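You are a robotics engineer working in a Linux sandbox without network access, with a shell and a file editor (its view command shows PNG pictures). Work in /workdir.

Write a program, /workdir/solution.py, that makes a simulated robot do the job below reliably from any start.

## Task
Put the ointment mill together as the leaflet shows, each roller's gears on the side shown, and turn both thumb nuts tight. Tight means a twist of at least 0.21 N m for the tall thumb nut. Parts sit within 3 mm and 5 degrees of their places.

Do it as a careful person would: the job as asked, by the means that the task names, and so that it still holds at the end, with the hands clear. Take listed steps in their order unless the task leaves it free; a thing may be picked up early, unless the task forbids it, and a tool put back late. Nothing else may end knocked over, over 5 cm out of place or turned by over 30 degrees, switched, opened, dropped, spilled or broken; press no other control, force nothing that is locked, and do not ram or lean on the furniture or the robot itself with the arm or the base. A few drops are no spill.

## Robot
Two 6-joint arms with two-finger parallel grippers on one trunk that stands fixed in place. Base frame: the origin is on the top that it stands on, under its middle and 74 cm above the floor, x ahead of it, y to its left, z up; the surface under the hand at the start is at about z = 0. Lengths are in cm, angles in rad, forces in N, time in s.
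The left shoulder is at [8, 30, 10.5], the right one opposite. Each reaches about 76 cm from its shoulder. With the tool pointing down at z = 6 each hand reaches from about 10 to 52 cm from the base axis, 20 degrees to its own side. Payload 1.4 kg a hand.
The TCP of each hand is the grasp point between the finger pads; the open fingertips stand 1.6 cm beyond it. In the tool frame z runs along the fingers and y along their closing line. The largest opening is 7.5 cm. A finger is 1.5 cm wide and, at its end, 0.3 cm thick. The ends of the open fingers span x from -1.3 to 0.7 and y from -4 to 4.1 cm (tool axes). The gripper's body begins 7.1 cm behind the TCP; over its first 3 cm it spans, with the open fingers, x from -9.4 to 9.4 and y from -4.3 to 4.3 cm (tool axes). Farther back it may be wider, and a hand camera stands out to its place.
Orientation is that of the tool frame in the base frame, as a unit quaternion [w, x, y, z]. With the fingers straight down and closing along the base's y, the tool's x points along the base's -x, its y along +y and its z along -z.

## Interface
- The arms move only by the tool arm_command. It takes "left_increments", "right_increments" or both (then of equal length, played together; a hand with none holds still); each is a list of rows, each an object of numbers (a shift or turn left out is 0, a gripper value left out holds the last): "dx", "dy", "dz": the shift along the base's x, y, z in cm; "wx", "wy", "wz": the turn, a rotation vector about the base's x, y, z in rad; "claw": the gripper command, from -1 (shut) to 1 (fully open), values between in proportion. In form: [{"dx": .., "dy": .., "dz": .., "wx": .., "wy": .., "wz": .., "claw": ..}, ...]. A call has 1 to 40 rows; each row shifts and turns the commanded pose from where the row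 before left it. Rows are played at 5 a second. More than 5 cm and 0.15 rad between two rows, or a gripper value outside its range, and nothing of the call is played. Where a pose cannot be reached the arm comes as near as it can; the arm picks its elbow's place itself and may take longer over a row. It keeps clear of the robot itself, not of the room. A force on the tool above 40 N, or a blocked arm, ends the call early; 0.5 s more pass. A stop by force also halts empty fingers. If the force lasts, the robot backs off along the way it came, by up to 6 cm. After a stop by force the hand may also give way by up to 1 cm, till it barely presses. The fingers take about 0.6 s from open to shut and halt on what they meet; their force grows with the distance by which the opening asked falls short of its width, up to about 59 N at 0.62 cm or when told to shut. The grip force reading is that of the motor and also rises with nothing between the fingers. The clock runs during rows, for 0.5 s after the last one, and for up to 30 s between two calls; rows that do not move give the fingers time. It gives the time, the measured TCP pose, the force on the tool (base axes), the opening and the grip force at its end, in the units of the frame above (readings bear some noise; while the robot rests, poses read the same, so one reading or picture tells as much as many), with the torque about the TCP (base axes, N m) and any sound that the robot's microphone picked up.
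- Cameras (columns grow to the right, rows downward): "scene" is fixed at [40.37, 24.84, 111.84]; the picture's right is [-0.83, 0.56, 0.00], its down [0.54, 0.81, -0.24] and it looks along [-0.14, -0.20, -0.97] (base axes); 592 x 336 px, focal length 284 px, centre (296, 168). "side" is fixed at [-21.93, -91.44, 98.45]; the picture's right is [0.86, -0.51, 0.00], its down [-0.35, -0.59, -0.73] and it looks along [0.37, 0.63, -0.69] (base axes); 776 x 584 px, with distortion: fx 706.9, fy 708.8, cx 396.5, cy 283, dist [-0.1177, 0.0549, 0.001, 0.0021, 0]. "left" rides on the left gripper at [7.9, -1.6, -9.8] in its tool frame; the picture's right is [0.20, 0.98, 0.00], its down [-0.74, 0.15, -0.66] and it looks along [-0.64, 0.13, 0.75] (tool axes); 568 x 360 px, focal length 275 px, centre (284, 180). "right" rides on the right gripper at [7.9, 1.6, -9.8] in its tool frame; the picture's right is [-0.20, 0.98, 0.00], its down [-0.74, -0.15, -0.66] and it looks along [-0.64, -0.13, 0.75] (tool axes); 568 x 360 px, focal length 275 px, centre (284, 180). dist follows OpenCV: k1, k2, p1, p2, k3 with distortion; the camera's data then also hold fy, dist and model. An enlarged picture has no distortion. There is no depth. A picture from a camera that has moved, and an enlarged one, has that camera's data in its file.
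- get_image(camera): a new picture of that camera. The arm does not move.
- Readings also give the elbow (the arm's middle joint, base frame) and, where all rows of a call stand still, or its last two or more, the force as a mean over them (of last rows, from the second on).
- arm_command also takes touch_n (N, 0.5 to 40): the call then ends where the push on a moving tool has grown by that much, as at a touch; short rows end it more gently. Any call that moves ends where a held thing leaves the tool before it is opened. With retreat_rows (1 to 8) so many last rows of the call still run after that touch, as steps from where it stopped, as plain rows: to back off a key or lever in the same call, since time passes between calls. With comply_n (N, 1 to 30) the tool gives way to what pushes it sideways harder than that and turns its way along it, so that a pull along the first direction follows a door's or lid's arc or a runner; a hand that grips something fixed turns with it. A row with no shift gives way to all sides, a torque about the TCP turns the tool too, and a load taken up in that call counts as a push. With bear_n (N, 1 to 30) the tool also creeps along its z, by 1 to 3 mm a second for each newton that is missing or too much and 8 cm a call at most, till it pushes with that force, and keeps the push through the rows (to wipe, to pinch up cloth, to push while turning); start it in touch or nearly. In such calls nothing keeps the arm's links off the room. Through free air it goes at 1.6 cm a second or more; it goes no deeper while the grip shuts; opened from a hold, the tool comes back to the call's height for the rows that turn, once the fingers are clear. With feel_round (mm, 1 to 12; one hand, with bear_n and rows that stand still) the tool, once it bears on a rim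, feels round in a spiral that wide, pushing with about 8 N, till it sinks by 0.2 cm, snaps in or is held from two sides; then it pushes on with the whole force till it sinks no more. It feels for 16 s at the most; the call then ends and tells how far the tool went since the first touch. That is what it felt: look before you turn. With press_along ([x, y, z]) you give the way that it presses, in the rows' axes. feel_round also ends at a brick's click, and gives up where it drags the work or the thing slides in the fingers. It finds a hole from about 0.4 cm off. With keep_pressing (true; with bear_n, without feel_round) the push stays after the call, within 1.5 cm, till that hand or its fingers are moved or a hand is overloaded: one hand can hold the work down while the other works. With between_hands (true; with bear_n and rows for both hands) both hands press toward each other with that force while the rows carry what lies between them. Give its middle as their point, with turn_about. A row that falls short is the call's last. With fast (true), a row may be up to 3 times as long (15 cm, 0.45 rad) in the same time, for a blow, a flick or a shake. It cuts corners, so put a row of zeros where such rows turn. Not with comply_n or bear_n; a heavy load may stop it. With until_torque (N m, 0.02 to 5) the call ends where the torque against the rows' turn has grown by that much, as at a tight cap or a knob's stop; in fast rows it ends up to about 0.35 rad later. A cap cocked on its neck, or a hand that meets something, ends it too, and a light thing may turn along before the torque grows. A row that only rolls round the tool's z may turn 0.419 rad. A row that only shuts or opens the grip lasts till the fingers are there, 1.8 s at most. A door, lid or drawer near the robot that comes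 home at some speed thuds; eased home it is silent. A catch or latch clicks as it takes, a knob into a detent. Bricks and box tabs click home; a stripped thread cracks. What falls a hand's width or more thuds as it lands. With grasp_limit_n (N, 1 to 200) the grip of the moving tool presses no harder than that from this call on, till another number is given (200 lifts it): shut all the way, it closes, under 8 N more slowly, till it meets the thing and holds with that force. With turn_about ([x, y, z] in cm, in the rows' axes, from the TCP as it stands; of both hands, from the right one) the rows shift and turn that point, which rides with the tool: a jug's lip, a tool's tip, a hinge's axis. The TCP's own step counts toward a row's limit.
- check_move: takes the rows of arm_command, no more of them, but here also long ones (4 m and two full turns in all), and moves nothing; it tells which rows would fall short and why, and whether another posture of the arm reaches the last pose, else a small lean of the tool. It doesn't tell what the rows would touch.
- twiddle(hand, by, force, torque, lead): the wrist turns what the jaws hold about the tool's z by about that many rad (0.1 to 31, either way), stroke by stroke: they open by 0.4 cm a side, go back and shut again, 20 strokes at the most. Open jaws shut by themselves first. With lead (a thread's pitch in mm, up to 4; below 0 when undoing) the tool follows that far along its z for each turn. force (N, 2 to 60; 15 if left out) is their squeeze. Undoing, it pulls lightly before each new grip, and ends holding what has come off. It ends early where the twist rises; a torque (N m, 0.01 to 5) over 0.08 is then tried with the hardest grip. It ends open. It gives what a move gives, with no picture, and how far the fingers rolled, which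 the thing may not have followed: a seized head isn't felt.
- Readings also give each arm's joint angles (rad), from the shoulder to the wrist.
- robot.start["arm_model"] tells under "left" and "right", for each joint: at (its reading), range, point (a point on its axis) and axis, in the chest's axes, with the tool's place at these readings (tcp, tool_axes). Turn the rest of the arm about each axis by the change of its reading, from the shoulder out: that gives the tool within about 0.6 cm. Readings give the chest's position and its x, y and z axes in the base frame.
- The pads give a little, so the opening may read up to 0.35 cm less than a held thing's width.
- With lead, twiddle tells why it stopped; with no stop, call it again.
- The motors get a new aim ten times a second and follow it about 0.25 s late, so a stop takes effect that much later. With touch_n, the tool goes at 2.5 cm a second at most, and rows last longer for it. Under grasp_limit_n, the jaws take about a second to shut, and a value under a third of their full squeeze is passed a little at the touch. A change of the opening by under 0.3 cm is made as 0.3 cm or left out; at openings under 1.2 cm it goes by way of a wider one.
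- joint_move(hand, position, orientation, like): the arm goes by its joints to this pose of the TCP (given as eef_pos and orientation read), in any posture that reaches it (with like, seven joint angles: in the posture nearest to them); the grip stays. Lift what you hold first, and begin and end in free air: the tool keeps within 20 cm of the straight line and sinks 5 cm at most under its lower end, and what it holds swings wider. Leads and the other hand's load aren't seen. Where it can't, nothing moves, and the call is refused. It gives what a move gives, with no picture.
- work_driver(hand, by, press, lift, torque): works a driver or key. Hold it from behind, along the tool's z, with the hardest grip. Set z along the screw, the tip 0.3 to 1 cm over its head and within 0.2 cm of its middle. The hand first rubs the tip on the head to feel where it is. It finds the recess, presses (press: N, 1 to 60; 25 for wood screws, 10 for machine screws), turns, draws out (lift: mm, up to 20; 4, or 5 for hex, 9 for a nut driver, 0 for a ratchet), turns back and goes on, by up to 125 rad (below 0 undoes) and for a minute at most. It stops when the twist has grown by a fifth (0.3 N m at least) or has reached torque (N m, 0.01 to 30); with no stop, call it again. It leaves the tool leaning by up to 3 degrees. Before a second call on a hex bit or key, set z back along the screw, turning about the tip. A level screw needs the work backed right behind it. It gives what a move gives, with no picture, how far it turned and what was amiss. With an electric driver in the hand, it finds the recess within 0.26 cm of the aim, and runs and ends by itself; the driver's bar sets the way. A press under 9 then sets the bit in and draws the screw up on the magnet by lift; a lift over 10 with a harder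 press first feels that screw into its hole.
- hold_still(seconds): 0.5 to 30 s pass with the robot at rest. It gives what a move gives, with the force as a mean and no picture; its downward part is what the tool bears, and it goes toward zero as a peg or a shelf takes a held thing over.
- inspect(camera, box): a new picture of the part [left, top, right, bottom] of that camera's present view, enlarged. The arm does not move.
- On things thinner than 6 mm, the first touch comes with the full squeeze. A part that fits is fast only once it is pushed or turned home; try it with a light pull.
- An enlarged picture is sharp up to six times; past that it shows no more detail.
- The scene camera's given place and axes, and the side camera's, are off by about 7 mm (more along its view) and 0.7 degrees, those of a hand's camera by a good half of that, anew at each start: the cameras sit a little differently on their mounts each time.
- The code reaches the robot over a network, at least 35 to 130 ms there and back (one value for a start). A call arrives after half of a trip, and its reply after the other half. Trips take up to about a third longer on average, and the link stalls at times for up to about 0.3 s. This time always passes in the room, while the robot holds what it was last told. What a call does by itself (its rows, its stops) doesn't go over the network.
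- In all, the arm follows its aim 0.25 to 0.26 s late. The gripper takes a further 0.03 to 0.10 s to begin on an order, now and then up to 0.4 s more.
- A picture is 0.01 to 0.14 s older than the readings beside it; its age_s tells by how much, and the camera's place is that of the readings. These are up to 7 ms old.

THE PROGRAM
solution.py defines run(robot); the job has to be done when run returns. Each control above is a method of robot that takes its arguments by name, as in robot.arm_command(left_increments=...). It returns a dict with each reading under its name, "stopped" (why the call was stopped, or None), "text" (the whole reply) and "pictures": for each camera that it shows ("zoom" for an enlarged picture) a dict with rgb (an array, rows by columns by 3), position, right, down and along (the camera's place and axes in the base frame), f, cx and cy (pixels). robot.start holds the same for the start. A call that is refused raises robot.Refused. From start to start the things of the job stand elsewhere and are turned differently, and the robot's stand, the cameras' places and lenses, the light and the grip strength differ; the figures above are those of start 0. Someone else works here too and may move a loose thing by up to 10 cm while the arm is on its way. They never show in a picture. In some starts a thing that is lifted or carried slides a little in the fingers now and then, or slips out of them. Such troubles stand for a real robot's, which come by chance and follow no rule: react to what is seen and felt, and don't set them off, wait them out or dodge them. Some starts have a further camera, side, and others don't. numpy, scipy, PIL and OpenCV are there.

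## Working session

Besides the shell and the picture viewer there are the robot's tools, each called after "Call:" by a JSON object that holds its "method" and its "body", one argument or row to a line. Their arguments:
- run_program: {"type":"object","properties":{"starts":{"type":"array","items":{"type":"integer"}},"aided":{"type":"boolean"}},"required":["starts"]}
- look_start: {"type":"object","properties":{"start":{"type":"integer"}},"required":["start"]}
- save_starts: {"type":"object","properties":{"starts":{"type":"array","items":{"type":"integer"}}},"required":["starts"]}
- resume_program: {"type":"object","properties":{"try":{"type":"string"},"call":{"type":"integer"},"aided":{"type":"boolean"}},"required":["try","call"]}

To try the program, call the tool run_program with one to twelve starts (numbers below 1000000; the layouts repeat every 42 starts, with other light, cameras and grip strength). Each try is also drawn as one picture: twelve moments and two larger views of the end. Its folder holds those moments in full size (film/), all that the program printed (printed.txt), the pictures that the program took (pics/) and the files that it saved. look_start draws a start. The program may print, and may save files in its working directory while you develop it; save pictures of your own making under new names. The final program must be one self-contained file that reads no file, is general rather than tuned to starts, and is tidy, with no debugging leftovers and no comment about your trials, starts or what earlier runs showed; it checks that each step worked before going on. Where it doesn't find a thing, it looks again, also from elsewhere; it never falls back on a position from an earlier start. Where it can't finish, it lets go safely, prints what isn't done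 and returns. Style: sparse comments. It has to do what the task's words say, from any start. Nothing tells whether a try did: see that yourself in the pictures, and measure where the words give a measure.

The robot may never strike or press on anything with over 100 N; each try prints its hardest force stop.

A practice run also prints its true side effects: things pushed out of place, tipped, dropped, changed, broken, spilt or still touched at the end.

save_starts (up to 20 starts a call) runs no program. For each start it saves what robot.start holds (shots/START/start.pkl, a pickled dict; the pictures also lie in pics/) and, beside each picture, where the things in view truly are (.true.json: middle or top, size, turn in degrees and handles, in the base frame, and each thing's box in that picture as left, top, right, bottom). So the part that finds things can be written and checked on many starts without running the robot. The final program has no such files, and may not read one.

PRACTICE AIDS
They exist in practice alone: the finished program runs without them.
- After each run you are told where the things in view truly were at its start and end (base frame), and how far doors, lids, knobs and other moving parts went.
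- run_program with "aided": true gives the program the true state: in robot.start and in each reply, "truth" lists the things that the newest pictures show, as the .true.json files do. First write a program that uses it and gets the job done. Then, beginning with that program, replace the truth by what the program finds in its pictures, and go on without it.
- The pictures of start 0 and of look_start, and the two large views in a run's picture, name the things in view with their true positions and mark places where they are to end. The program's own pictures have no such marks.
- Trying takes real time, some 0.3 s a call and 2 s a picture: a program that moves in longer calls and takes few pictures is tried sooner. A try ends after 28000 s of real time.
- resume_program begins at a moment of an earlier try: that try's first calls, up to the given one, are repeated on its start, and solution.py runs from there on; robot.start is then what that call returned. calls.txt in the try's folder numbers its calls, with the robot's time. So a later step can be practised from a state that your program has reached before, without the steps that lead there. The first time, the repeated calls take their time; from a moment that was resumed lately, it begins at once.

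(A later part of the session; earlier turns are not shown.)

View /workdir/dev/m.png

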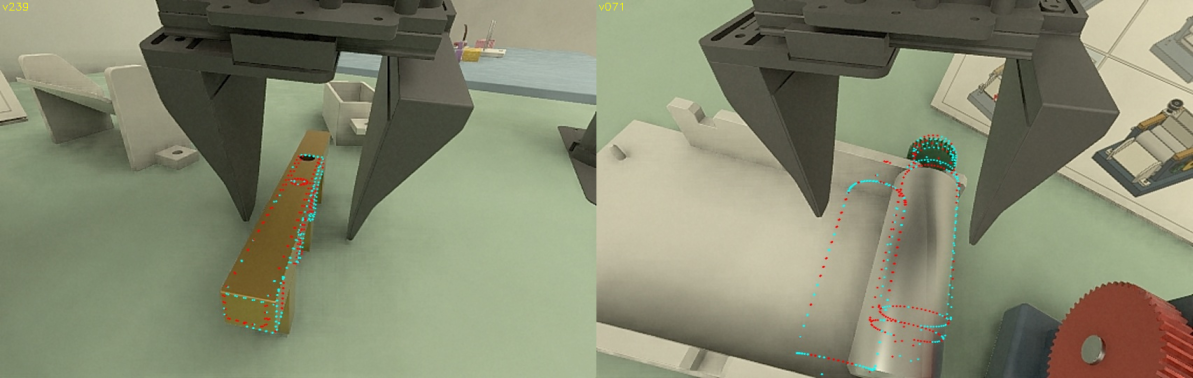

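```bash
cd /workdir && wc -l src/*.py && cat src/f_bench.py
```

```text
   94 src/a_base.py
  124 src/b_geom.py
  163 src/c_parts.py
  297 src/d_view.py
  227 src/e_arm.py
  374 src/f_bench.py
  436 src/g_job.py
 1715 total
# ---------------------------------------------------------------- the bench: what is where, and ways round it

FIXTURES = Model([drum((0, 0), 6.5, 2, 0, 8), box((-12, 3.5), (-3.5, 3.5), (0, 60))]
                 + [solid for s in BOTH for solid in (box((2, 10), (19.5 * s, 40.5 * s), (0, 1)), drum((6, 30 * s), 5, 2, 0, 13))])
KEEP_OUT = Model(FIXTURES.solids + [box((1.7, 10.3), (18.7 * s, 41.3 * s), (0, 6.3)) for s in BOTH])
WALL_X, ARM_BERTH = 69.5, 4.0
WORK_AREA = Model([box((7, 66), (-68, 68), (0, 1))])
LEVERS = np.array([40, 40, 35, 25, 20, 15])


class Thing:
    def __init__(self, kind, T):
        self.kind, self.model, self.T = kind, kind.model, T
        self.fitted = False


def lump(x, y, turn, half, height):
    """Something unknown that has to be kept clear of."""
    return Thing(Kind("other thing", Model([box(*np.outer(half, BOTH), (0, height))]), None), shift(x, y) @ rz(turn))


@functools.lru_cache(None)
def landmark(frame, *parts):
    return joined([(thing.model, inv(frame.T) @ thing.T) for thing in (frame, *parts)])


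class Bench:
    def __init__(self, robot):
        self.robot = robot
        self.arms = [Arm(robot, "left", 1), Arm(robot, "right", -1)]
        self.things, self.known, self.frame, self.plan = [], [], None, None
        self.scene_shift = np.eye(4)
        self.table_colours = {}

    def besides(self, *ignored):
        return [thing for thing in self.things if thing not in ignored]

    def forget(self, thing):
        self.known = [other for other in self.known if other is not thing]

    def other(self, arm):
        return self.arms[arm is self.arms[0]]

    def clearance(self, arm, q, opening=None, ignored=None, coarse=False):
        """The least room round the arm, for each row of joint angles. The coarse check also takes in the load."""
        hand = arm.hand[0] if opening is None else hand_model(arm.side, round(opening, 1))[0]
        points = hand.skin[::3 if coarse else 1]
        spare = np.minimum(0.07 * norm(points[:, ::2] - (0, 1.6), axis=1), 0.7)
        if coarse and arm.load:
            load = apply(arm.hold, arm.load.model.skin[::2])
            points, spare = np.vstack([points, load]), np.r_[spare, np.zeros(len(load))]
        frames = arm.links(q)
        P = np.concatenate([apply(frames[3], points)] + [apply(T, link.skin[::12]) for link, T in zip(LINKS[1:], frames[1:])], 1)
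        spare = np.r_[spare, np.zeros(P.shape[1] - len(spare))]
        room = np.minimum(P[..., 2], WALL_X - P[..., 0])
        upper = LINKS[0].distance(apply(inv(frames[0]), P[:, :len(points)]).reshape(-1, 3), 0).reshape(len(P), -1)
        room[:, :len(points)] = np.minimum(room[:, :len(points)], upper)
        P, room = P.reshape(-1, 3), room.ravel()
        other = self.other(arm)
        obstacles = [(t.model, t.T, 0) for t in self.besides(ignored, arm.load)] + [(KEEP_OUT, np.eye(4), 0)]
        for model, T, berth in obstacles + [(*part, ARM_BERTH) for part in other.body(other.q if coarse else other.stance())]:
            corners = apply(T, model.corners)
            near = np.flatnonzero(P[:, 2] < corners[:, 2].max() + 3 + berth)
            near = near[((P[near] > corners.min(0) - 3 - berth) & (P[near] < corners.max(0) + 3 + berth)).all(1)]
            if len(near):
                room[near] = np.minimum(room[near], model.distance(apply(inv(T), P[near]), 3 + berth) - berth)
        return np.minimum((room.reshape(len(q), -1) - spare).min(1), 2.3)

    def route(self, arm, goal, berth=2.0):
        """Rows of joint angles that lead to the goal, clear of everything and well over the table."""
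        ends = np.array([arm.q, goal])
        at_ends, tips = self.clearance(arm, ends, coarse=True), arm.fk(ends)[:, :3, 3]
        low = apply(arm.hold, arm.load.model.corners) if arm.load else np.array([(0, y, 1.6) for y in (-4, 4)])
        floors = apply(arm.fk(ends), low)[..., 2].min(1)

        def free(q):
            T = arm.fk(q)
            away = norm(T[:, None, :3, 3] - tips, axis=2)
            fine = (arm.reserve(q) > min(0, arm.reserve(ends).min()) - 0.01) & (T[:, 2, 3] < 48)
            fine &= apply(T, low)[..., 2].min(1) > np.minimum((floors - 0.3 + 0.5 * away).min(1), 8)
            if fine.any():
                fine[fine] = self.clearance(arm, q[fine], coarse=True) > np.minimum((at_ends - 0.25 + 0.1 * berth * away[fine]).min(1), berth)
            return fine

        def rows(corners):
            marks, stops = np.r_[0, np.cumsum(norm(np.diff(corners, axis=0) * LEVERS, axis=1))], [0.0]
            while stops[-1] < marks[-1] or len(stops) < 2:
                stops.append(stops[-1] + min(3.2, 0.9 + 0.35 * min(stops[-1], marks[-1] - stops[-1])))
            return np.array([np.interp(stops[1:], marks, angles) for angles in corners.T]).T

        @functools.lru_cache(None)
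        def snags(a, b):
            q = rows(nodes[[a, b]])
            return q[~free(q)]

        if free(rows(ends)).all():
            return rows(ends)
        nodes = ends[0] + rng.uniform(-0.25, 1.25, (700, 1)).clip(0, 1) * (goal - ends[0])
        nodes += rng.uniform(0.1, 1.3, (700, 1)) * rng.normal((0, -0.25, -0.3, 0, 0, 0), (0.2, 0.35, 0.35, 0.3, 0.25, 0.4), (700, 6))
        above = rng.normal(0, 1.5, (100, 3)) + rng.uniform(2, 16, (100, 1)) * EZ
        nodes[:100] = arm.reach(shift(*above.T) @ arm.fk(np.tile(ends, (50, 1))))
        nodes = np.vstack([ends, nodes[free(nodes)]])
        lengths = norm((nodes[:, None] - nodes) * LEVERS, axis=2) + 1e-6
        costs = lengths ** 1.15 + 2
        for _ in range(120):
            onward, chain = dijkstra(costs, indices=1, return_predecessors=True)[1], [0]
            while chain[-1] != 1:
                chain.append(onward[chain[-1]])
            blocked = next((pair for pair in zip(chain, chain[1:]) if len(snags(*pair))), None)
            if not blocked:
                short = [0]
                while short[-1] != 1:
                    short.append(next(node for node in chain[::-1] if not len(snags(short[-1], node))))
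                return rows(nodes[short])
            squares = (((nodes - snags(*blocked)[len(snags(*blocked)) // 2]) * LEVERS) ** 2).sum(1)
            along = (squares - squares[:, None]) / (2 * lengths) + lengths / 2
            costs += 40 * np.exp((along ** 2 - squares - (along - along.clip(0, lengths)) ** 2) / 30)
            costs[blocked[::-1]] = 1e6
        if berth < 0.8:
            raise Trouble(f"the {arm.name} arm finds no free way")
        return self.route(arm, goal, 0.6 * berth)

    def travel(self, arm, goal):
        if not self.other(arm).load:
            self.stand(self.other(arm))
        arm.follow(self.route(arm, goal))
        if abs(arm.q - goal).max() > 0.035:
            arm.jump(goal)

    def stand(self, arm, stance=0):
        goal = arm.stance(stance)
        if abs(goal - arm.q).max() > 0.1:
            arm.correction = np.eye(4)
            arm.follow(self.route(arm, goal))
            arm.jump(goal)

    # ------------------------------------------------------------ looking from above

    def photograph(self, plan):
        """Adds to the plan what the scene camera now sees of the table and the plan still lacks."""
        picture = self.robot.start["pictures"]["scene"]
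        whole = View(picture["rgb"], self.scene_shift @ camera_pose(picture), picture["f"], (picture["cx"], picture["cy"]))
        plan = plan or Plan(whole.eye)
        wanted = ~plan.seen & ~plan.shade([(FIXTURES, np.eye(4))] + [part for arm in self.arms for part in arm.body(arm.q)], 9)
        ground = plan.ground(np.argwhere(wanted[::8, ::8])[:, ::-1] * 8.0)
        uv = whole.project(ground[(ground[:, 0] > 5) & (ground[:, 0] < 73) & (abs(ground[:, 1]) < 75)])
        uv = uv[((uv > 1) & (uv < whole.size - 1)).all(1)]
        tile = whole.size / max(1.0, plan.f / whole.f)
        for centre in np.unique(uv // (tile - 2), axis=0) * (tile - 2) + tile / 2 - 1:
            corner = np.clip(centre - tile / 2, 0, whole.size - tile - 0.01)
            zoom = self.robot.inspect(camera="scene", box=np.r_[corner, corner + tile].clip(0).tolist())["pictures"]["zoom"]
            plan.paste(View(zoom["rgb"], whole.camera, zoom["f"], (zoom["cx"], zoom["cy"])), wanted)
        middle = np.s_[100:500:4, 250:950:4]
        plan.table_colour = np.median(plan.rgb[middle][plan.seen[middle]], axis=0)
        return plan

    def identify(self, plan):
        """Finds all that stands on the table, and gives the kinds that are missing or doubtful."""
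        self.things = list(self.known)
        fitted = [thing for thing in self.known if thing.fitted]
        for stand in (thing for thing in self.known if thing.kind in (FRAME, RACK)):
            T = plan.refit(stand.model, stand.T, 5, [(t.model, t.T, 0) for t in fitted]).T
            if norm(apply(T - stand.T, stand.model.corners), axis=1).max() > 1:
                for thing in fitted * (stand is self.frame) + [stand]:
                    thing.T = T @ inv(stand.T) @ thing.T
        missing = [FRAME, LEAFLET, RACK, *LOOSE]
        for thing in self.things:
            missing.remove(thing.kind)
        missing = [kind for kind in missing if not self.spot(plan, kind, 1.1)]
        for kind in missing:
            if kind.colour not in ("pale", "blue"):
                self.spot(plan, kind, 0.95)
        self.frame = next((t for t in self.things if t.kind is FRAME), None)
        strange = ~grown(plan.colours["bare"] | plan.shade([(t.model, t.T) for t in self.things], 8) | ~plan.seen | ~plan.table, 8)
        for contour in cv2.findContours(np.uint8(strange), cv2.RETR_EXTERNAL, cv2.CHAIN_APPROX_SIMPLE)[0]:
            centre, size, angle = cv2.minAreaRect(np.float32(plan.ground(contour[:, 0])[:, :2]))
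            half = np.array(size) / 2 + 1
            if half.max() < 12:
                self.things.append(lump(*centre, np.radians(angle), half, min(14, 2.5 * half.min())))
        return missing

    def spot(self, plan, kind, least):
        """Adds a thing of this kind if the plan shows one with at least that merit."""
        covers = [(t.model, t.T, 0) for t in self.things]
        T = self.in_rack(plan, kind) if kind in ROLLERS else None
        if T is None:
            taken = [(RACK_BAY if kind is NUT and t.kind is RACK else t.model, t.T) for t in self.things]
            T = plan.find(FULL_RACK if kind is RACK else kind, plan.shade(taken, 3), covers, least)
        if T is not None:
            on_rack = any(model is RACK.model and model.depth(apply(inv(at) @ T, [0.15 * EZ]))[0] > 0 for model, at, _ in covers)
            self.things.append(Thing(kind, shift(z=0.45 * on_rack) @ T))
        return T is not None

    def in_rack(self, plan, kind):
        racks = [(FULL_RACK.model, t.T, 0) for t in self.things if t.kind is RACK]
        places = [T @ cradle @ rz(way) for _, T, _ in racks for cradle in CRADLES for way in HALVES]
        shares = [max(plan.painted(kind, T @ shift(x), racks) for x in (-0.6, -0.3, 0, 0.3, 0.6)) for T in places]
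        return places[np.argmax(shares)] if places and max(shares) > 0.62 else None

    def survey(self, thorough):
        """Looks the table over, moving the arms to uncover what they hide."""
        plan, stances = None, (0, 0)
        for _ in range(4):
            for arm, stance in zip(self.arms, stances):
                self.stand(arm, stance)
            self.plan = plan = self.photograph(plan)
            missing = self.identify(plan)
            hidden = plan.silhouette(WORK_AREA, np.eye(4)) & ~plan.seen & ~plan.shade([(FIXTURES, np.eye(4))], 9)
            shades = [[hidden & plan.shade(arm.body(arm.stance(i)), 9) for i in range(len(STANCES))] for arm in self.arms]
            before, stances = stances, tuple(np.sum(shades, axis=(2, 3)).argmin(1))
            gain = (hidden & ~shades[0][stances[0]] & ~shades[1][stances[1]]).sum() * Plan.CELL ** 2
            if stances == before or gain < (1 if missing else 15) or not (missing or thorough):
                break
        return missing

    # ------------------------------------------------------------ looking from the hands

    def look(self, arm):
        arm.rest()
        picture = self.robot.get_image(camera=arm.name)["pictures"][arm.name]
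        view = View(picture["rgb"], arm.tool @ arm.mount, picture["f"], (picture["cx"], picture["cy"]))
        view.fingers = view.silhouette(arm.hand[1], arm.tool)
        ground = view.ground(np.stack(np.meshgrid(*(np.arange(8.0, n, 16) for n in view.size)), -1).reshape(-1, 2))
        ground = ground[self.plan.shows(ground) & self.plan.at(self.plan.colours["bare"], self.plan.project(ground))]
        ground = ground[view.shows(ground, self.covers(arm))]
        if len(ground) > 15:
            self.table_colours[arm] = np.median(view.at(view.rgb, view.project(ground)), axis=0)
        view.table_colour = self.table_colours.get(arm, self.plan.table_colour)
        return view

    def covers(self, arm, *ignored):
        hands = [(arm.hand[1], arm.tool, 0.2)] + [(a.hand[0], a.tool, 0.7) for a in self.arms if a.load and a is not arm]
        load = [(arm.load.model, arm.tool @ arm.hold, 0.15)] if arm.load and arm.load not in ignored else []
        near = [t for t in self.besides(arm.load, *ignored) if norm(t.T[:2, 3] - arm.tool[:2, 3]) < 30 and t.kind.colour]
        return hands + load + [(t.model, t.T, 0.0) for t in near]

    def viewpoints(self, arm, target, near, far):
        """Joint angles at which the hand's camera has the target clear of the fingers."""
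        def some(lo, hi):
            return rng.uniform(lo, hi, 3000)

        camera = (shift(*target) @ rz(some(-PI, PI)) @ rx(PI + some(0, 0.8)) @ shift(z=-some(near, far))
                  @ rz(some(-PI, PI)) @ ry(some(-0.2, 0.2)) @ rx(-0.27))
        q = arm.ik(camera @ inv(arm.mount))
        q = q[(arm.reserve(q) > 0.08) & (abs(q[:, 4]) < 0.9) & (q[:, 3] > -0.3)][:120]
        return q[self.clearance(arm, q, coarse=True) > 2] if len(q) else q

    def calibrate(self):
        """Finds the joints' offsets, the cameras' seats and the frame's place from views of the frame."""
        start, middle = self.frame.T, shift(*FRAME.model.middle)
        mounts, sights, tips = [arm.mount for arm in self.arms], [], []
        spread = np.r_[1.5, 1.5, 0.015, 2 * ([0.02] * 3 + [0.05] * 3 + [0.3] * 3 + [0.006] * 3)]

        def misfit(x):
            self.frame.T = start @ shift(x[0], x[1]) @ rz(x[2])
            for arm, mount, own in zip(self.arms, mounts, x[3:].reshape(2, 12)):
                arm.offset, arm.mount = own[:6], mount @ nudge(own[6:])
            gaps = [gap(self.frame.T @ middle, arm.fk(read + arm.offset) @ arm.mount @ seen @ middle) for arm, read, seen in sights]
            gaps += [gap(np.eye(4), arm.mount @ seen) * ([3] * 3 + [0.2] * 3) for arm, seen in tips]
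            return np.r_[x / spread / 3, (np.array(gaps) / ([0.25] * 3 + [0.012] * 3)).ravel()]

        def solve():
            misfit(least_squares(misfit, np.zeros(27), x_scale=spread, loss="soft_l1").x)

        for arm in self.arms:
            self.stand(self.other(arm))
            places = self.viewpoints(arm, apply(start, (0, 0, 5)), 20, 36)
            heights = lowest(arm.hand[0], arm.fk(places))
            visited, brightest = [], 0
            for _ in range(11):
                novelty = norm((places[:, None] - visited) * (2, 2, 2, 1.5, 1.5, 0.6), axis=2).min(1) if visited else heights
                best = np.argmax(novelty * (heights > (18 if len(visited) > 1 else 20)))
                self.travel(arm, places[best])
                heights[best] = 0
                view, covers = self.look(arm), self.covers(arm, self.frame)
                loose = 1.0 if len(visited) < 2 else 0.3
                guess = view.search(FRAME.model, self.frame.T @ rz(np.linspace(-0.12, 0.12, 5) * loose), 6 * loose, covers)[0]
                T, share, _ = view.fit(FRAME.model, guess, [2] * 3 + [0.08] * 3, covers, reaches=(14, 12, 10, 7, 5, 4, 3, 3))
                if share > 0.48:
                    visited.append(arm.q)
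                    sights.append((arm, arm.read, inv(view.camera) @ T))
                    solve()
                brightest = np.maximum(brightest, view.rgb)
                if len(visited) == 6:
                    break
            if len(visited) < 4:
                raise Trouble(f"the {arm.name} hand's camera does not make out the frame")
            view, ends = View(brightest, arm.mount, view.f, view.centre), Model(fingers(arm.opening, 2), step=0.08)
            T, share, _ = view.fit(ends, np.eye(4), [0.5] * 3 + [0.004] * 3, start=view.search(ends, [np.eye(4)], 0.8)[0])
            if share > 0.25:
                tips.append((arm, inv(arm.mount) @ T))
                solve()
        self.scene_shift = shift(*self.frame.T[:2, 3] - start[:2, 3])
        for thing in self.besides(self.frame):
            thing.T = self.scene_shift @ thing.T
        self.known = [thing for thing in self.things if thing.kind in (FRAME, LEAFLET, RACK)]

    def locate(self, arm, thing, reach):
        """Measures where a thing stands, near where it was last seen. Tells whether it stands much as was thought."""
        view, covers, kind, before = self.look(arm), self.covers(arm, thing), thing.kind, thing.T
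        found = (view.recognise if reach > 2 else view.seek)(kind, before, reach, covers)
        if found.share < (0.5 if reach < 1 or view.painted(kind, found.T, covers) > 0.35 else 0.68):
            self.forget(thing)
            raise Trouble(f"the {kind.name} is not where it was seen")
        thing.T, giver, turned = found.T, self.other(arm), norm(gap(before, found.T)[3:]) > 0.5
        if turned and giver.load is thing:
            giver.hold = giver.hold @ rz(PI)
        return not turned and norm(apply(found.T - before, kind.model.corners), axis=1).max() < 3

    def inspect_load(self, arm, view):
        """Measures how the load sits in the fingers, and tells whether it was made out."""
        model, covers, prior = arm.load.model, self.covers(arm, arm.load), arm.tool @ arm.hold
        if not arm.loaded:
            raise Trouble(f"the {arm.load.kind.name} slipped from the fingers")
        pads = arm.tool @ shift(z=1)
        steady = view.fit(model, prior, (0.06, 0.04, 0.06, 0.01, 0.03, 0.01), covers, prior, pads, (5, 4, 3, 3))
        slip, rounds = (1.0, 6) if steady.share > 0.58 else (2.2, 40)
        spread = (0.5 * slip, 0.1, 0.5 * slip, 0.03, 0.12 * slip, 0.03)
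        guesses = view.search(model, pads @ ry(np.arange(-0.2 * slip, 0.21 * slip, 0.1)) @ inv(pads) @ prior, slip, covers)[:3]
        slid = view.best_fit(model, prior, spread, covers, [prior, *guesses], pads, rounds, 0.35 * slip, arm.load.kind)
        found = slid if slid.share > max(steady.share + 0.07, 0.45) and slid.count > max(0.7 * steady.count, 35) else steady
        if found.share > 0.4:
            arm.hold = inv(arm.tool) @ found.T
        return found.share > 0.4 or found.count < 40

    def anchor(self, arm, view):
        """Corrects the arm's place by where its camera sees the frame and the parts that sit snugly on it."""
        parts = [self.frame] + [t for t in self.things if t.fitted and t.kind in (BAR, HOPPER)]
        model, covers, T = landmark(*parts), self.covers(arm, *parts), self.frame.T
        found = view.best_fit(model, T, [0.4] * 3 + [0.012] * 3, covers, [T, *view.search(model, [T], 1, covers)])
        if found.share > 0.45 and found.count > 50:
            correction = T @ inv(found.T)
            arm.correction, view.camera = correction @ arm.correction, correction @ view.camera

    def overviews(self, arm, target, near, far):
        """Views of a place on the mill from up to three sides."""
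        places = sorted(self.viewpoints(arm, target, near, far), key=lambda q: -(arm.fk(q) @ arm.mount)[2, 3])
        for place in places[:12:4]:
            self.travel(arm, place)
            yield self.look(arm)

    def hunt(self, thing):
        """Looks for a thing that has fallen on the mill or against it, round where it was last held."""
        kind, model, middle = thing.kind, thing.model, apply(thing.T, thing.model.middle)
        P = np.vstack([apply(t.T, t.model.skin) for t in self.known])
        places = rng.normal(middle[:2], 3, (2500, 2))
        levels = [P[norm(P[:, :2] - place, axis=1) < 0.4 * model.radius + 0.6, 2].max(initial=1) - 1 for place in places]
        rests, ways = rng.choice(kind.rests, 2500), rng.normal(0, (0.2, 0.2, 3 if kind is NUT else 0.4), (2500, 3)).T
        turned = rx(ways[0]) @ ry(ways[1]) @ rz(ways[2] + np.arctan2(thing.T[1, 0], thing.T[0, 0])) @ rests @ shift(*-model.middle)
        poses = shift(*places.T, levels - lowest(model, turned)) @ turned
        self.things.append(lump(*middle[:2], 0, [model.radius + 2] * 2, max(levels) + 4))
        arm, sights = self.arms[int(middle[1] < 0)], []
        with contextlib.suppress(Trouble):
            for view in self.overviews(arm, np.r_[middle[:2], np.median(levels)], 22, 32):
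                self.anchor(arm, view)
                sights.append((view, self.covers(arm, *(t for t in self.besides(*self.known) if t.kind is kind))))
        self.things.pop()
        found = []
        for first, (view, covers) in enumerate(sights):
            view.mute(kind, covers)
            for T in view.search(model, poses[first::len(sights)], 3.5)[:15]:
                for other, hidden in (sights * 3)[first:][:2 * len(sights)]:
                    T = other.fit(model, T, [0.7] * 3 + [0.15] * 3, hidden).T
                _, shares, counts = zip(*(other.fit(model, T, [0.15] * 3 + [0.02] * 3, hidden) for other, hidden in sights))
                if max(t.model.depth(apply(inv(t.T) @ T, model.skin)).max() for t in self.known) < 0.45:
                    found.append((np.dot(shares, counts) / (sum(counts) + 20), T))
        share, T = max(found, key=lambda entry: entry[0], default=(0, None))
        if share > 0.55:
            thing.T = T
            twins = [t for t in self.besides(*self.known) if t.model.depth(apply(inv(t.T) @ T, model.skin)).max() > 0
                     and (t.kind is kind or not t.kind.colour)]
            self.things = self.besides(*twins) + [thing]
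```

```bash
cd /workdir && cat src/g_job.py
```

```text
# ---------------------------------------------------------------- the job

class Seat:
    """A part's place on the frame. It is brought to `approach` and lined up by its key points over the gate: the
    height at which it meets the frame, and the one under which it has surely gone in."""

    def __init__(self, kind, T, approach, gate, keys, tolerance, slide=0.0):
        self.kind, self.T, self.approach, self.gate = kind, T, np.array(approach), gate
        self.keys, self.tolerance, self.slide = np.array(keys), np.array(tolerance), slide


SEATS = [Seat(PAN, shift(2.45, 0, FLOOR), (-0.8, 0, 12.4), (8.5, 7.5), [(-6, 0, 0), (6, 0, 0)], (0.25, 0.17), slide=0.8),
         *(Seat(kind, shift(x, 0, AXLE) @ rz(-PI / 2), (0, 0, 8.3), (3.5, 2.6), [(-6.2, 0, 0), (6.2, 0, 0)], (0.15, 0.15))
           for kind, x in zip(ROLLERS, SLOTS)),
         *(Seat(BAR, shift(SLOTS[1], STUD_Y * s, WALL_TOP - 2.4), (0, 0, 6), (2.8, 2.0), [(2.1, 0, 2.4), (-1, 0, 2.4)], (0.12, 0.12))
           for s in BOTH),
         Seat(HOPPER, shift(STUD_X, 0, 10.7), (0, 0, 4.5), (1.6, 1.1), [(0, STUD_Y * s, 2) for s in BOTH], (0.12, 0.12)),
         *(Seat(NUT, shift(STUD_X, STUD_Y * s, 13.7), (0, 0, 3), (0.6, 0.3), [(0, 0, 0)], (0.1, 0.1)) for s in BOTH),
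         Seat(CHUTE, shift(-6.95, 0, FLOOR), (-1, 0, 4), (1.5, 0.9), [(-0.4, 6.4 * s, 0) for s in BOTH], (0.13, 0.13))]
LIFT = np.array([0, 0, 4.5])
NUT_START, NUT_HOME, NUT_OPENING = 13.7, 13.1, 5.15
FREE_TWIST, FULL_TWIST = 0.19, 0.48  # N m as read, of which about 0.12 is the joints' friction


def withdrawn(tool, distance=5.0):
    """The tool drawn back and up, in the plane of the fingers."""
    way = unit((tool[..., 2, :3] - EZ) * (1, 0, 1))
    return tool @ shift(*np.moveaxis(way * distance, -1, 0))


def from_above(tools):
    return tools[..., 2, 2] < -0.6


def crowding(giver):
    """For each grip of the giver's load: how near it would bring the two hands."""
    P = apply(giver.hold @ giver.load.kind.grips, hand_model(-giver.side, 5.0)[0].skin)
    room = giver.hand[0].distance(P.reshape(-1, 3), 4).reshape(len(P), -1).min(1)
    return np.where(room > 1, 2 / room.clip(1, 4), np.inf)


def nearest(poses, T):
    """Which of the poses is turned most like T."""
    return norm(gap(poses, T)[:, 3:], axis=1).argmin()


class Job(Bench):
    def __init__(self, robot):
        super().__init__(robot)
        self.tried, self.placed, self.handled = {}, {}, None

    # ------------------------------------------------------------ choosing hands and grips

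    def strain(self, arm, tools, straight, reserve):
        """How awkward these tool poses are, with a straight lift from them; endless where out of reach."""
        q = arm.ik(np.array([tools, shift(z=straight) @ tools]))
        left = arm.reserve(q).min(0)
        across = np.maximum(-arm.side * q[0, ..., 0] - 0.9, 0)
        cost = 0.15 / (0.1 + abs(left)) + 0.3 * q[0, ..., 4] ** 2 + 2 * (1 + tools[..., 2, 2]) + across * (arm.side * tools[..., 1, 3] < 0)
        return np.where(left > reserve, cost, np.inf)

    def grips(self, arm, thing, T, straight=1.0, reserve=0.03, cants=(0,)):
        """For each grip of the thing at T: its least cost over the thing's symmetries and the fingers' cants,
        and the poses of the thing and of the tool that have it."""
        kind = thing.kind
        poses, cants = np.tile(T @ kind.turns, (len(cants), 1, 1)), np.repeat(cants, len(kind.turns))[:, None]
        tools = poses[:, None] @ kind.grips @ about((0, 0, 1), (rz if kind is NUT else rx)(cants))
        costs = self.strain(arm, tools, straight, reserve) + 6 * abs(cants) + 0.1 * norm(kind.grips[:, :2, 3], axis=1)
        hand = hand_model(arm.side, kind.widths[1] + kind.slack)[0]
        costs[(lowest(kind.model, tools @ inv(kind.grips)) < -0.9) | (lowest(hand, tools) < 0)] = np.inf
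        for i, column in enumerate(costs.T):
            for fit in np.array_split(np.argsort(column)[:np.isfinite(column).sum()], [1, 6]):
                if len(fit) and np.argmin(column) in fit:
                    way = [tools[fit, i], withdrawn(tools[fit, i], 2), withdrawn(tools[fit, i]), shift(*LIFT / 2) @ tools[fit, i]]
                    q = arm.reach(np.array(way))
                    room = self.clearance(arm, q.reshape(-1, 6), kind.width(kind.grips[i]) + kind.slack, thing).reshape(4, -1).min(0)
                    column[fit] += np.where((room > 0) & (arm.reserve(q).min(0) > -0.01), 0.3 / (0.3 + abs(room)) - 1, np.inf)
        best = costs.argmin(0)
        return costs.min(0) + 1, poses[best], tools[best, range(len(best))]

    def spots(self, thing):
        """Poses on bare table at which the thing could be set down."""
        P = np.c_[rng.uniform((11, -55), (55, 55), (2500, 2)), np.zeros(2500)]
        size = norm((thing.model.hi - thing.model.lo)[:2]) / 2
        edge = cv2.distanceTransform(np.uint8(self.plan.table & self.plan.seen), cv2.DIST_L2, 3) * Plan.CELL
        P = P[self.plan.at(edge, self.plan.project(P)) > size]
        for model, T in [(t.model, t.T) for t in self.besides(thing)] + [(KEEP_OUT, np.eye(4))]:
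            P = P[model.distance(apply(inv(T), P + 0.5 * EZ), 20) > size + 2.5]
        places = shift(*P[:500].T) @ rz(rng.uniform(-PI, PI, len(P[:500])))
        return np.vstack([places @ lay for lay in thing.kind.lays])

    def next_move(self, thing, seat):
        """The arm, its grip and what it does next: fit the thing, set it down to take it anew, or pass it on."""
        def both(*where, **options):
            return map(np.array, zip(*(self.grips(arm, thing, *where, **options) for arm in self.arms)))

        kind = thing.kind
        square = kind in ROLLERS or any(arm.load for arm in self.arms) or (kind is NUT and abs(thing.T[2, 2]) > 0.7)
        take, sources, tools = both(thing.T, cants=(0,) if square else (0, 0.2, -0.2, 0.38, -0.38))
        for i, arm in enumerate(self.arms):
            if arm.load:
                take[i], take[1 - i] = np.inf, take[1 - i] + crowding(arm)
        give, goals, _ = both(self.frame.T @ seat.T, seat.gate[0] + 0.8, 0.05)
        give[:, ~from_above(kind.grips)] = np.inf
        tried = self.tried.setdefault(seat, np.zeros(take.shape))
        take += 0.5 * tried + 0.3 * tried.sum(1, keepdims=True)
        costs, action = take + give, functools.partial(self.fit_in, seat)
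        if kind is BAR and np.isinf(take[:, from_above(kind.grips)]).all():
            costs, action = take, functools.partial(self.hold_out, dict(zip(self.arms, give.clip(0, 4))))
        elif np.isinf(costs).all() and np.isfinite(take).any():
            spots, action = self.spots(thing), self.put_down
            there = np.stack([self.strain(arm, spots[:, None] @ kind.grips, 1, 0.14) for arm in self.arms], 1)
            far = 0.01 * (norm(spots[:, :2, 3] - thing.T[:2, 3], axis=1) + 2 * norm(spots[:, :2, 3] - self.frame.T[:2, 3], axis=1))
            far += 1 - spots[:, 2, 2]
            for n, s in enumerate(np.argsort((take + there).min((1, 2)) + (there + give).min((1, 2)).clip(0, 50) + far)[:30]):
                here, poses, _ = both(spots[s], 1, 0.12)
                via = take + here + min((here + give).min(), 50) + far[s]
                if via.min() < costs.min():
                    costs, goals = via, poses
                if costs.min() < 50 and n > 2:
                    break
        if np.isinf(costs).all():
            raise Trouble(f"no hand can bring the {kind.name} from where it lies")
        best = np.unravel_index(costs.argmin(), costs.shape)
        arm, thing.T = self.arms[best[0]], sources[best]
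        tried[best] += 1
        return arm, inv(thing.T) @ tools[best], functools.partial(action, arm, goals[best])

    # ------------------------------------------------------------ taking and setting down

    def widest(self, arm, thing, grip):
        """How far the fingers have room to open round the thing."""
        q = arm.reach(np.array([withdrawn(thing.T @ grip, distance) for distance in (0, 2, 5)]))
        openings = np.linspace(min(thing.kind.width(grip) + 3.6, FULL_OPENING), thing.kind.width(grip) + thing.kind.slack, 3)
        return next((opening for opening in openings if self.clearance(arm, q, opening, thing).min() > 0.2), openings[-1])

    def pick(self, arm, thing, grip, reach):
        kind = thing.kind
        self.travel(arm, arm.reach(withdrawn(thing.T @ grip)))
        arm.claw(self.widest(arm, thing, grip))
        if not self.locate(arm, thing, reach):
            return False
        arm.line(withdrawn(thing.T @ grip, 3))
        if not self.locate(arm, thing, 1.5):
            return False
        arm.line(withdrawn(thing.T @ grip, 0.15))
        self.locate(arm, thing, 0.7)
        arm.trim(thing.T @ grip, [(0, 0, TIP)], (0.18, 0.18, 0.13))
        arm.claw(0)
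        if not arm.holds(kind, grip):
            arm.claw(kind.width(grip) + kind.slack)
            arm.line(withdrawn(arm.tool))
            raise Trouble(f"the fingers missed the {kind.name}")
        square = min(kind.grips, key=lambda option: norm(option - grip))
        self.forget(thing)
        self.handled = thing
        arm.load, arm.hold = thing, inv(square @ nudge(gap(thing.T @ square, arm.tool) * (1, 0, 1, 0, 1, 0)))
        if self.other(arm).load:
            self.let_go(self.other(arm))
        self.lift(arm)
        if not self.inspect_load(arm, self.look(arm)):
            raise Trouble(f"the {kind.name} sits wrongly in the fingers")
        return True

    def lift(self, arm):
        """Raises the load straight up, off the table or out of the frame."""
        corners = apply(inv(self.frame.T) @ arm.tool @ arm.hold, arm.load.model.corners)
        inside = abs(corners.mean(0)[:2] - (SLOTS[1], 0)).max() < 7
        rise = max(LIFT[2], inside * (WALL_TOP + 1.5 - corners[:, 2].min()))
        if corners[:, 2].min() < STUD_TOP + 1:
            arm.line(shift(z=rise) @ arm.tool)

    def let_go(self, arm, push=()):
        """Opens the fingers, pushes the thing on with them if need be, and draws back."""
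        thing = arm.load
        thing.T, arm.load = arm.tool @ arm.hold, None
        arm.claw(thing.kind.width(inv(arm.hold)) + thing.kind.slack)
        if push:
            arm.line(shift(*push) @ arm.tool, 0.3)
            arm.line(shift(*-0.5 * unit(push)) @ arm.tool, 0.3)
        arm.line(withdrawn(arm.tool))

    def need_room(self, arm, T):
        q = arm.reach(T @ inv(arm.hold))
        if self.clearance(arm, q[None])[0] < -0.4 or norm(gap(arm.fk(q) @ arm.hold, T)[3:]) > 0.1:
            raise Trouble(f"the {arm.load.kind.name} has slid too far in the fingers")

    def put_down(self, arm, T):
        thing = arm.load
        self.travel(arm, arm.reach(shift(*LIFT) @ T @ inv(arm.hold)))
        self.inspect_load(arm, self.look(arm))
        self.need_room(arm, T)
        arm.line(shift(z=-0.3) @ T @ inv(arm.hold), 0.6)
        self.let_go(arm)
        thing.T = T
        self.locate(arm, thing, 1.5)

    def hold_out(self, onward, arm, _):
        """Holds the load where the other hand can take it by its top, with a grip whose onward cost is low."""
        thing, taker, angles = arm.load, self.other(arm), rng.uniform(-PI, PI, (3, 20000))
        poses = shift(*rng.uniform((22, -12, 24), (42, 12, 32), (20000, 3)).T) @ rz(angles[0]) @ ry(angles[1]) @ rz(angles[2])
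        poses = poses[(self.strain(arm, poses @ inv(arm.hold), 3, 0.15) < 4) & (arm.side * poses[:, 1, 2] < 0)][:1000]
        poses = poses[self.clearance(arm, arm.reach(poses @ inv(arm.hold)), coarse=True) > 2]
        tops = from_above(thing.kind.grips)
        costs = self.strain(taker, poses[:, None] @ thing.kind.grips[tops], 4, 0.2) + (crowding(arm) + onward[taker])[tops]
        costs = np.sort(costs)[:, :2].mean(1) + self.strain(arm, poses @ inv(arm.hold), 3, 0.15)
        self.travel(arm, arm.reach(poses[costs.argmin()] @ inv(arm.hold)))
        self.inspect_load(arm, self.look(arm))
        thing.T = arm.tool @ arm.hold

    # ------------------------------------------------------------ fitting

    def sight(self, arm):
        view = self.look(arm)
        self.anchor(arm, view)
        self.inspect_load(arm, view)

    def line_up(self, arm, seat, T):
        """Brings the load over the pose T, so that the shoulder alone lowers it there and a little farther."""
        for _ in range(4):
            goal, keys = T @ inv(arm.hold), apply(arm.hold, seat.keys)
            hover = arm.fk(arm.reach(shift(z=-0.3) @ goal) - arm.lowering(0.9))
            if norm(apply(arm.tool, keys) - apply(hover, keys), axis=1).max() > 0.9:
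                arm.line(shift(z=0.2) @ hover)
            elif not arm.trim(hover, keys, (0.4, 0.4, 0.3)) + arm.trim(goal, keys, (*seat.tolerance, 0.2), coast=True):
                return
            self.sight(arm)

    def offsets(self, arm, seat, T):
        return apply(arm.tool @ arm.hold - T, seat.keys)

    def height(self, arm, seat, T):
        return self.offsets(arm, seat, T)[:, 2].max()

    def work_down(self, arm, seat, T, level):
        """Jiggles the load toward T while it sinks, and tells whether it got under the level."""
        drift = np.zeros(6)
        for size, press in ((0.7, 0.022), (1.1, 0.024), (1.1, 0.03), (1.1, 0.035), (1.1, 0.035)):
            if self.height(arm, seat, T) < level:
                break
            before = arm.tool[2, 3]
            step = arm.steer(shift(z=self.height(arm, seat, T)) @ T @ inv(arm.hold), apply(arm.hold, seat.keys))
            drift += 0.7 * step * (size > 1)
            arm.jiggle(step + drift, press, size)
            self.sight(arm)
            if size > 1 and arm.tool[2, 3] > before - 0.1:
                break
        return self.height(arm, seat, T) < level

    def enter(self, arm, seat, T):
        """Gets the load through the gate, trying anew a little to the side where it stays caught."""
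        top, through = seat.gate
        level = through
        for attempt in range(8):
            self.need_room(arm, T)
            aside = shift(*0.9 * np.sqrt(attempt) * seat.tolerance * (np.cos(2.4 * attempt), np.sin(2.4 * attempt))) @ T
            self.line_up(arm, seat, shift(z=top) @ aside)
            arm.dip(self.height(arm, seat, T) - top + 0.7)
            self.sight(arm)
            level = np.clip(self.height(arm, seat, T) - top + through - 0.15, level, through + 0.2)
            if through < self.height(arm, seat, T) < top - 0.25:
                arm.dip(self.height(arm, seat, T) - through + 0.5)
                self.sight(arm)
            if self.work_down(arm, seat, aside, level) and abs(self.offsets(arm, seat, T).mean(0)[:2]).max() < 0.85:
                return
            arm.dip(self.height(arm, seat, T) - top - 0.7)
            self.sight(arm)
        raise Trouble(f"the {seat.kind.name} does not go in")

    def fit_in(self, seat, arm, T):
        thing, short = arm.load, shift(-seat.slide) @ T
        self.travel(arm, arm.reach(shift(*seat.approach) @ T @ inv(arm.hold)))
        self.sight(arm)
        self.enter(arm, seat, short)
        arm.line(short @ inv(arm.hold), 0.5)
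        self.sight(arm)
        self.work_down(arm, seat, short, 0.1 if seat.kind is NUT else 0.3)
        x, _, z = self.offsets(arm, seat, T).mean(0)
        self.let_go(arm, (thing.kind.slack / 2 + 0.6 - x, 0, np.clip(0.1 - z, -0.5, 0)) if seat.slide else ())
        self.check(arm, thing, seat, T)

    def check(self, arm, thing, seat, T):
        """Sees whether the part sits in its place, and in doubt looks again from elsewhere."""
        sightings = []
        for view in itertools.chain([self.look(arm)], self.overviews(arm, apply(T, thing.model.middle), 19, 28)):
            self.anchor(arm, view)
            found = view.best_fit(thing.model, T, [0.3] * 3 + [0.05] * 3, self.covers(arm, thing), [T, thing.T])
            off = apply(found.T - T, seat.keys)
            if found.share > 0.5 and found.count > 25:
                sightings.append(found)
                thing.fitted = off[:, 2].max() < 0.38 and abs(off.mean(0)).max() < 0.6
                if thing.fitted or len(sightings) == 3:
                    break
        if not sightings:
            raise Trouble(f"the {thing.kind.name} is not in its place")
        thing.T = np.array(T if thing.fitted else sightings[-1].T)
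        self.known.append(thing)

    def bring(self, seat):
        for _ in range(8):
            loose = [t for t in self.things if t.kind is seat.kind and not t.fitted]
            if not loose:
                raise Trouble(f"no {seat.kind.name} is to be seen")
            thing = self.handled if self.handled in loose else loose[0]
            arm, grip, carry_on = self.next_move(thing, seat)
            if self.pick(arm, thing, grip, 3 if self.tried[seat].sum() < 3 else 4.5):
                carry_on()
            if thing.fitted:
                return thing
        raise Trouble(f"the {seat.kind.name} does not stay in its place")

    # ------------------------------------------------------------ screwing

    def stroke(self, arm, nut, grip):
        """The longest run of poses of the nut, turning clockwise, that the arm can follow with this grip."""
        poses = nut.T @ rz(-ALL_ROUND)
        q = arm.ik(np.array([poses, shift(z=1) @ poses]) @ grip)
        fine = (arm.reserve(q).min(0) > 0.03) & (self.clearance(arm, q[1], NUT_OPENING, nut) > 0.2)
        runs = [list(run) for good, run in itertools.groupby(np.tile(range(len(fine)), 2), fine.__getitem__) if good]
        return poses[max(runs, key=len, default=[])]

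    def regrip(self, arm, nut, grip, turns):
        """Goes back over the nut to where a stroke begins, and takes hold of it."""
        back = turns[nearest(turns @ grip, arm.tool)::-1]
        arm.follow(arm.reach(np.array([*shift(z=1) @ back, shift(z=0.2) @ turns[0]]) @ grip))
        found = self.look(arm).best_fit(NUT.model, nut.T, [0.25] * 3 + [0.01] * 3, self.covers(arm, nut), [nut.T])
        if found.share > 0.45:
            off = (found.T - nut.T)[:3, 3]
            arm.correction = shift(*-0.4 * off[:2]) @ arm.correction
            turns[:, 2, 3] = nut.T[2, 3] = np.clip(nut.T[2, 3] + 0.6 * off[2], NUT_HOME + 0.1, NUT_START)
        arm.trim(turns[0] @ grip, [(0, 0, TIP)], (0.2, 0.2, 0.15))
        arm.claw(0)
        if not arm.holds(NUT, grip):
            if found.share <= 0.45:
                nut.fitted = False
                self.forget(nut)
            raise Trouble("the fingers missed the thumb nut")

    def withstands(self, arm, nut):
        """Turns on in small steps while the nut resists, and tells whether it took the full twist."""
        for q in arm.reach(about(nut.T[:3, 3], rz(-np.arange(0.09, 0.7, 0.04))) @ arm.tool):
            arm.play([q - arm.offset + arm.sag(q)] * 2)
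            if not FREE_TWIST < arm.moment[2] < FULL_TWIST:
                break
        return arm.moment[2] >= FULL_TWIST

    def tighten(self, nut):
        """Runs the nut down with a grip that slips before the thread is strained, till it withstands two grips in a row."""
        grip = NUT.grips[nearest(NUT.grips, ry(PI - 0.52))]
        turns, arm = max(((self.stroke(arm, nut, grip), arm) for arm in self.arms), key=lambda pair: len(pair[0]))
        self.travel(arm, arm.reach(withdrawn(turns[len(turns) // 2] @ grip)))
        arm.claw(NUT_OPENING)
        self.anchor(arm, self.look(arm))
        arm.line(shift(z=1) @ turns[len(turns) // 2] @ grip)
        held = 0
        for _ in range(36):
            self.regrip(arm, nut, grip, turns[held * len(turns) // 3:])
            held = held + 1 if self.withstands(arm, nut) else 0
            ahead = ALL_ROUND[1:len(turns) - nearest(turns @ grip, arm.tool)]
            if len(ahead) and arm.moment[2] <= FREE_TWIST:
                with contextlib.suppress(Trouble):  # the fingers may slide off a nut that has come home
                    pressed = shift(z=-0.3 * np.minimum(ahead, 1)) @ about(nut.T[:3, 3], rz(-ahead))
                    arm.follow(arm.reach(pressed @ arm.tool), grasp_limit_n=30)
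            if arm.moment[2] > FREE_TWIST:
                arm.play([arm.read])
            arm.claw(NUT_OPENING)
            if held == 2:
                break
        arm.line(withdrawn(arm.tool))
        if held < 2 or nut.T[2, 3] > NUT_HOME + 0.5:
            raise Trouble("the thumb nut does not screw down tight")

    # ------------------------------------------------------------ the whole

    def free_hand(self, arm):
        """Sets down whatever the hand holds and draws it back."""
        if arm.loaded:
            self.lift(arm)
            spots, grip = self.spots(arm.load), inv(arm.hold)
            costs = self.strain(arm, spots @ grip, LIFT[2], 0.05) + 0.03 * norm(spots[:, :2, 3] - self.frame.T[:2, 3], axis=1)
            costs[lowest(arm.hand[0], spots @ grip) < -0.3] = np.inf
            spots = spots[np.argsort(costs - spots[:, 2, 2])[:min(60, np.isfinite(costs).sum())]]
            room = np.min([self.clearance(arm, arm.reach(withdrawn(spots @ grip, back))) for back in (0, 5)], axis=0)
            return self.put_down(arm, spots[np.argmax(room > min(0.4, room.max() - 0.05))])
        if arm.load:
            arm.load.T, arm.load = arm.tool @ arm.hold, None
        if arm.tool[2, 3] < 22:
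            arm.claw(arm.opening + 1.5)
            arm.line(withdrawn(arm.tool, 3))

    def prepare(self):
        for arm in self.arms:
            arm.jump(np.r_[arm.q[0], STANCES[0, 1:]])
        self.survey(thorough=True)
        if not self.frame:
            raise Trouble("the frame is not to be seen")
        self.calibrate()

    def install(self, seat):
        if seat not in self.placed or not self.placed[seat].fitted:
            self.placed[seat] = self.bring(seat)
        if seat.kind is NUT:
            self.tighten(self.placed[seat])

    def regroup(self, thorough):
        """Clears the hands and finds out anew where everything is."""
        for arm in self.arms:
            self.free_hand(arm)
        missing, lost = self.survey(thorough), self.handled
        if lost and lost not in self.known and (thorough or lost.kind in missing):
            self.hunt(lost)

    def persist(self, step, *arguments):
        for attempt in itertools.count():
            try:
                if attempt:
                    self.regroup(thorough=attempt > 1)
                return step(*arguments)
            except Exception:
                if attempt == 9:
                    raise


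def run(robot):
    job, open_seats = Job(robot), list(SEATS)
    try:
        job.persist(job.prepare)
        while open_seats:
            job.persist(job.install, open_seats[0])
            del open_seats[0]
        print("The mill is put together and both thumb nuts are tight.")
    except Exception as trouble:
        print(f"Gave up: {trouble}. Not done: {', '.join(seat.kind.name for seat in open_seats)}.")
    for step, arm in itertools.product((job.free_hand, job.stand), job.arms):
        with contextlib.suppress(Trouble, robot.Refused):
            step(arm)
```

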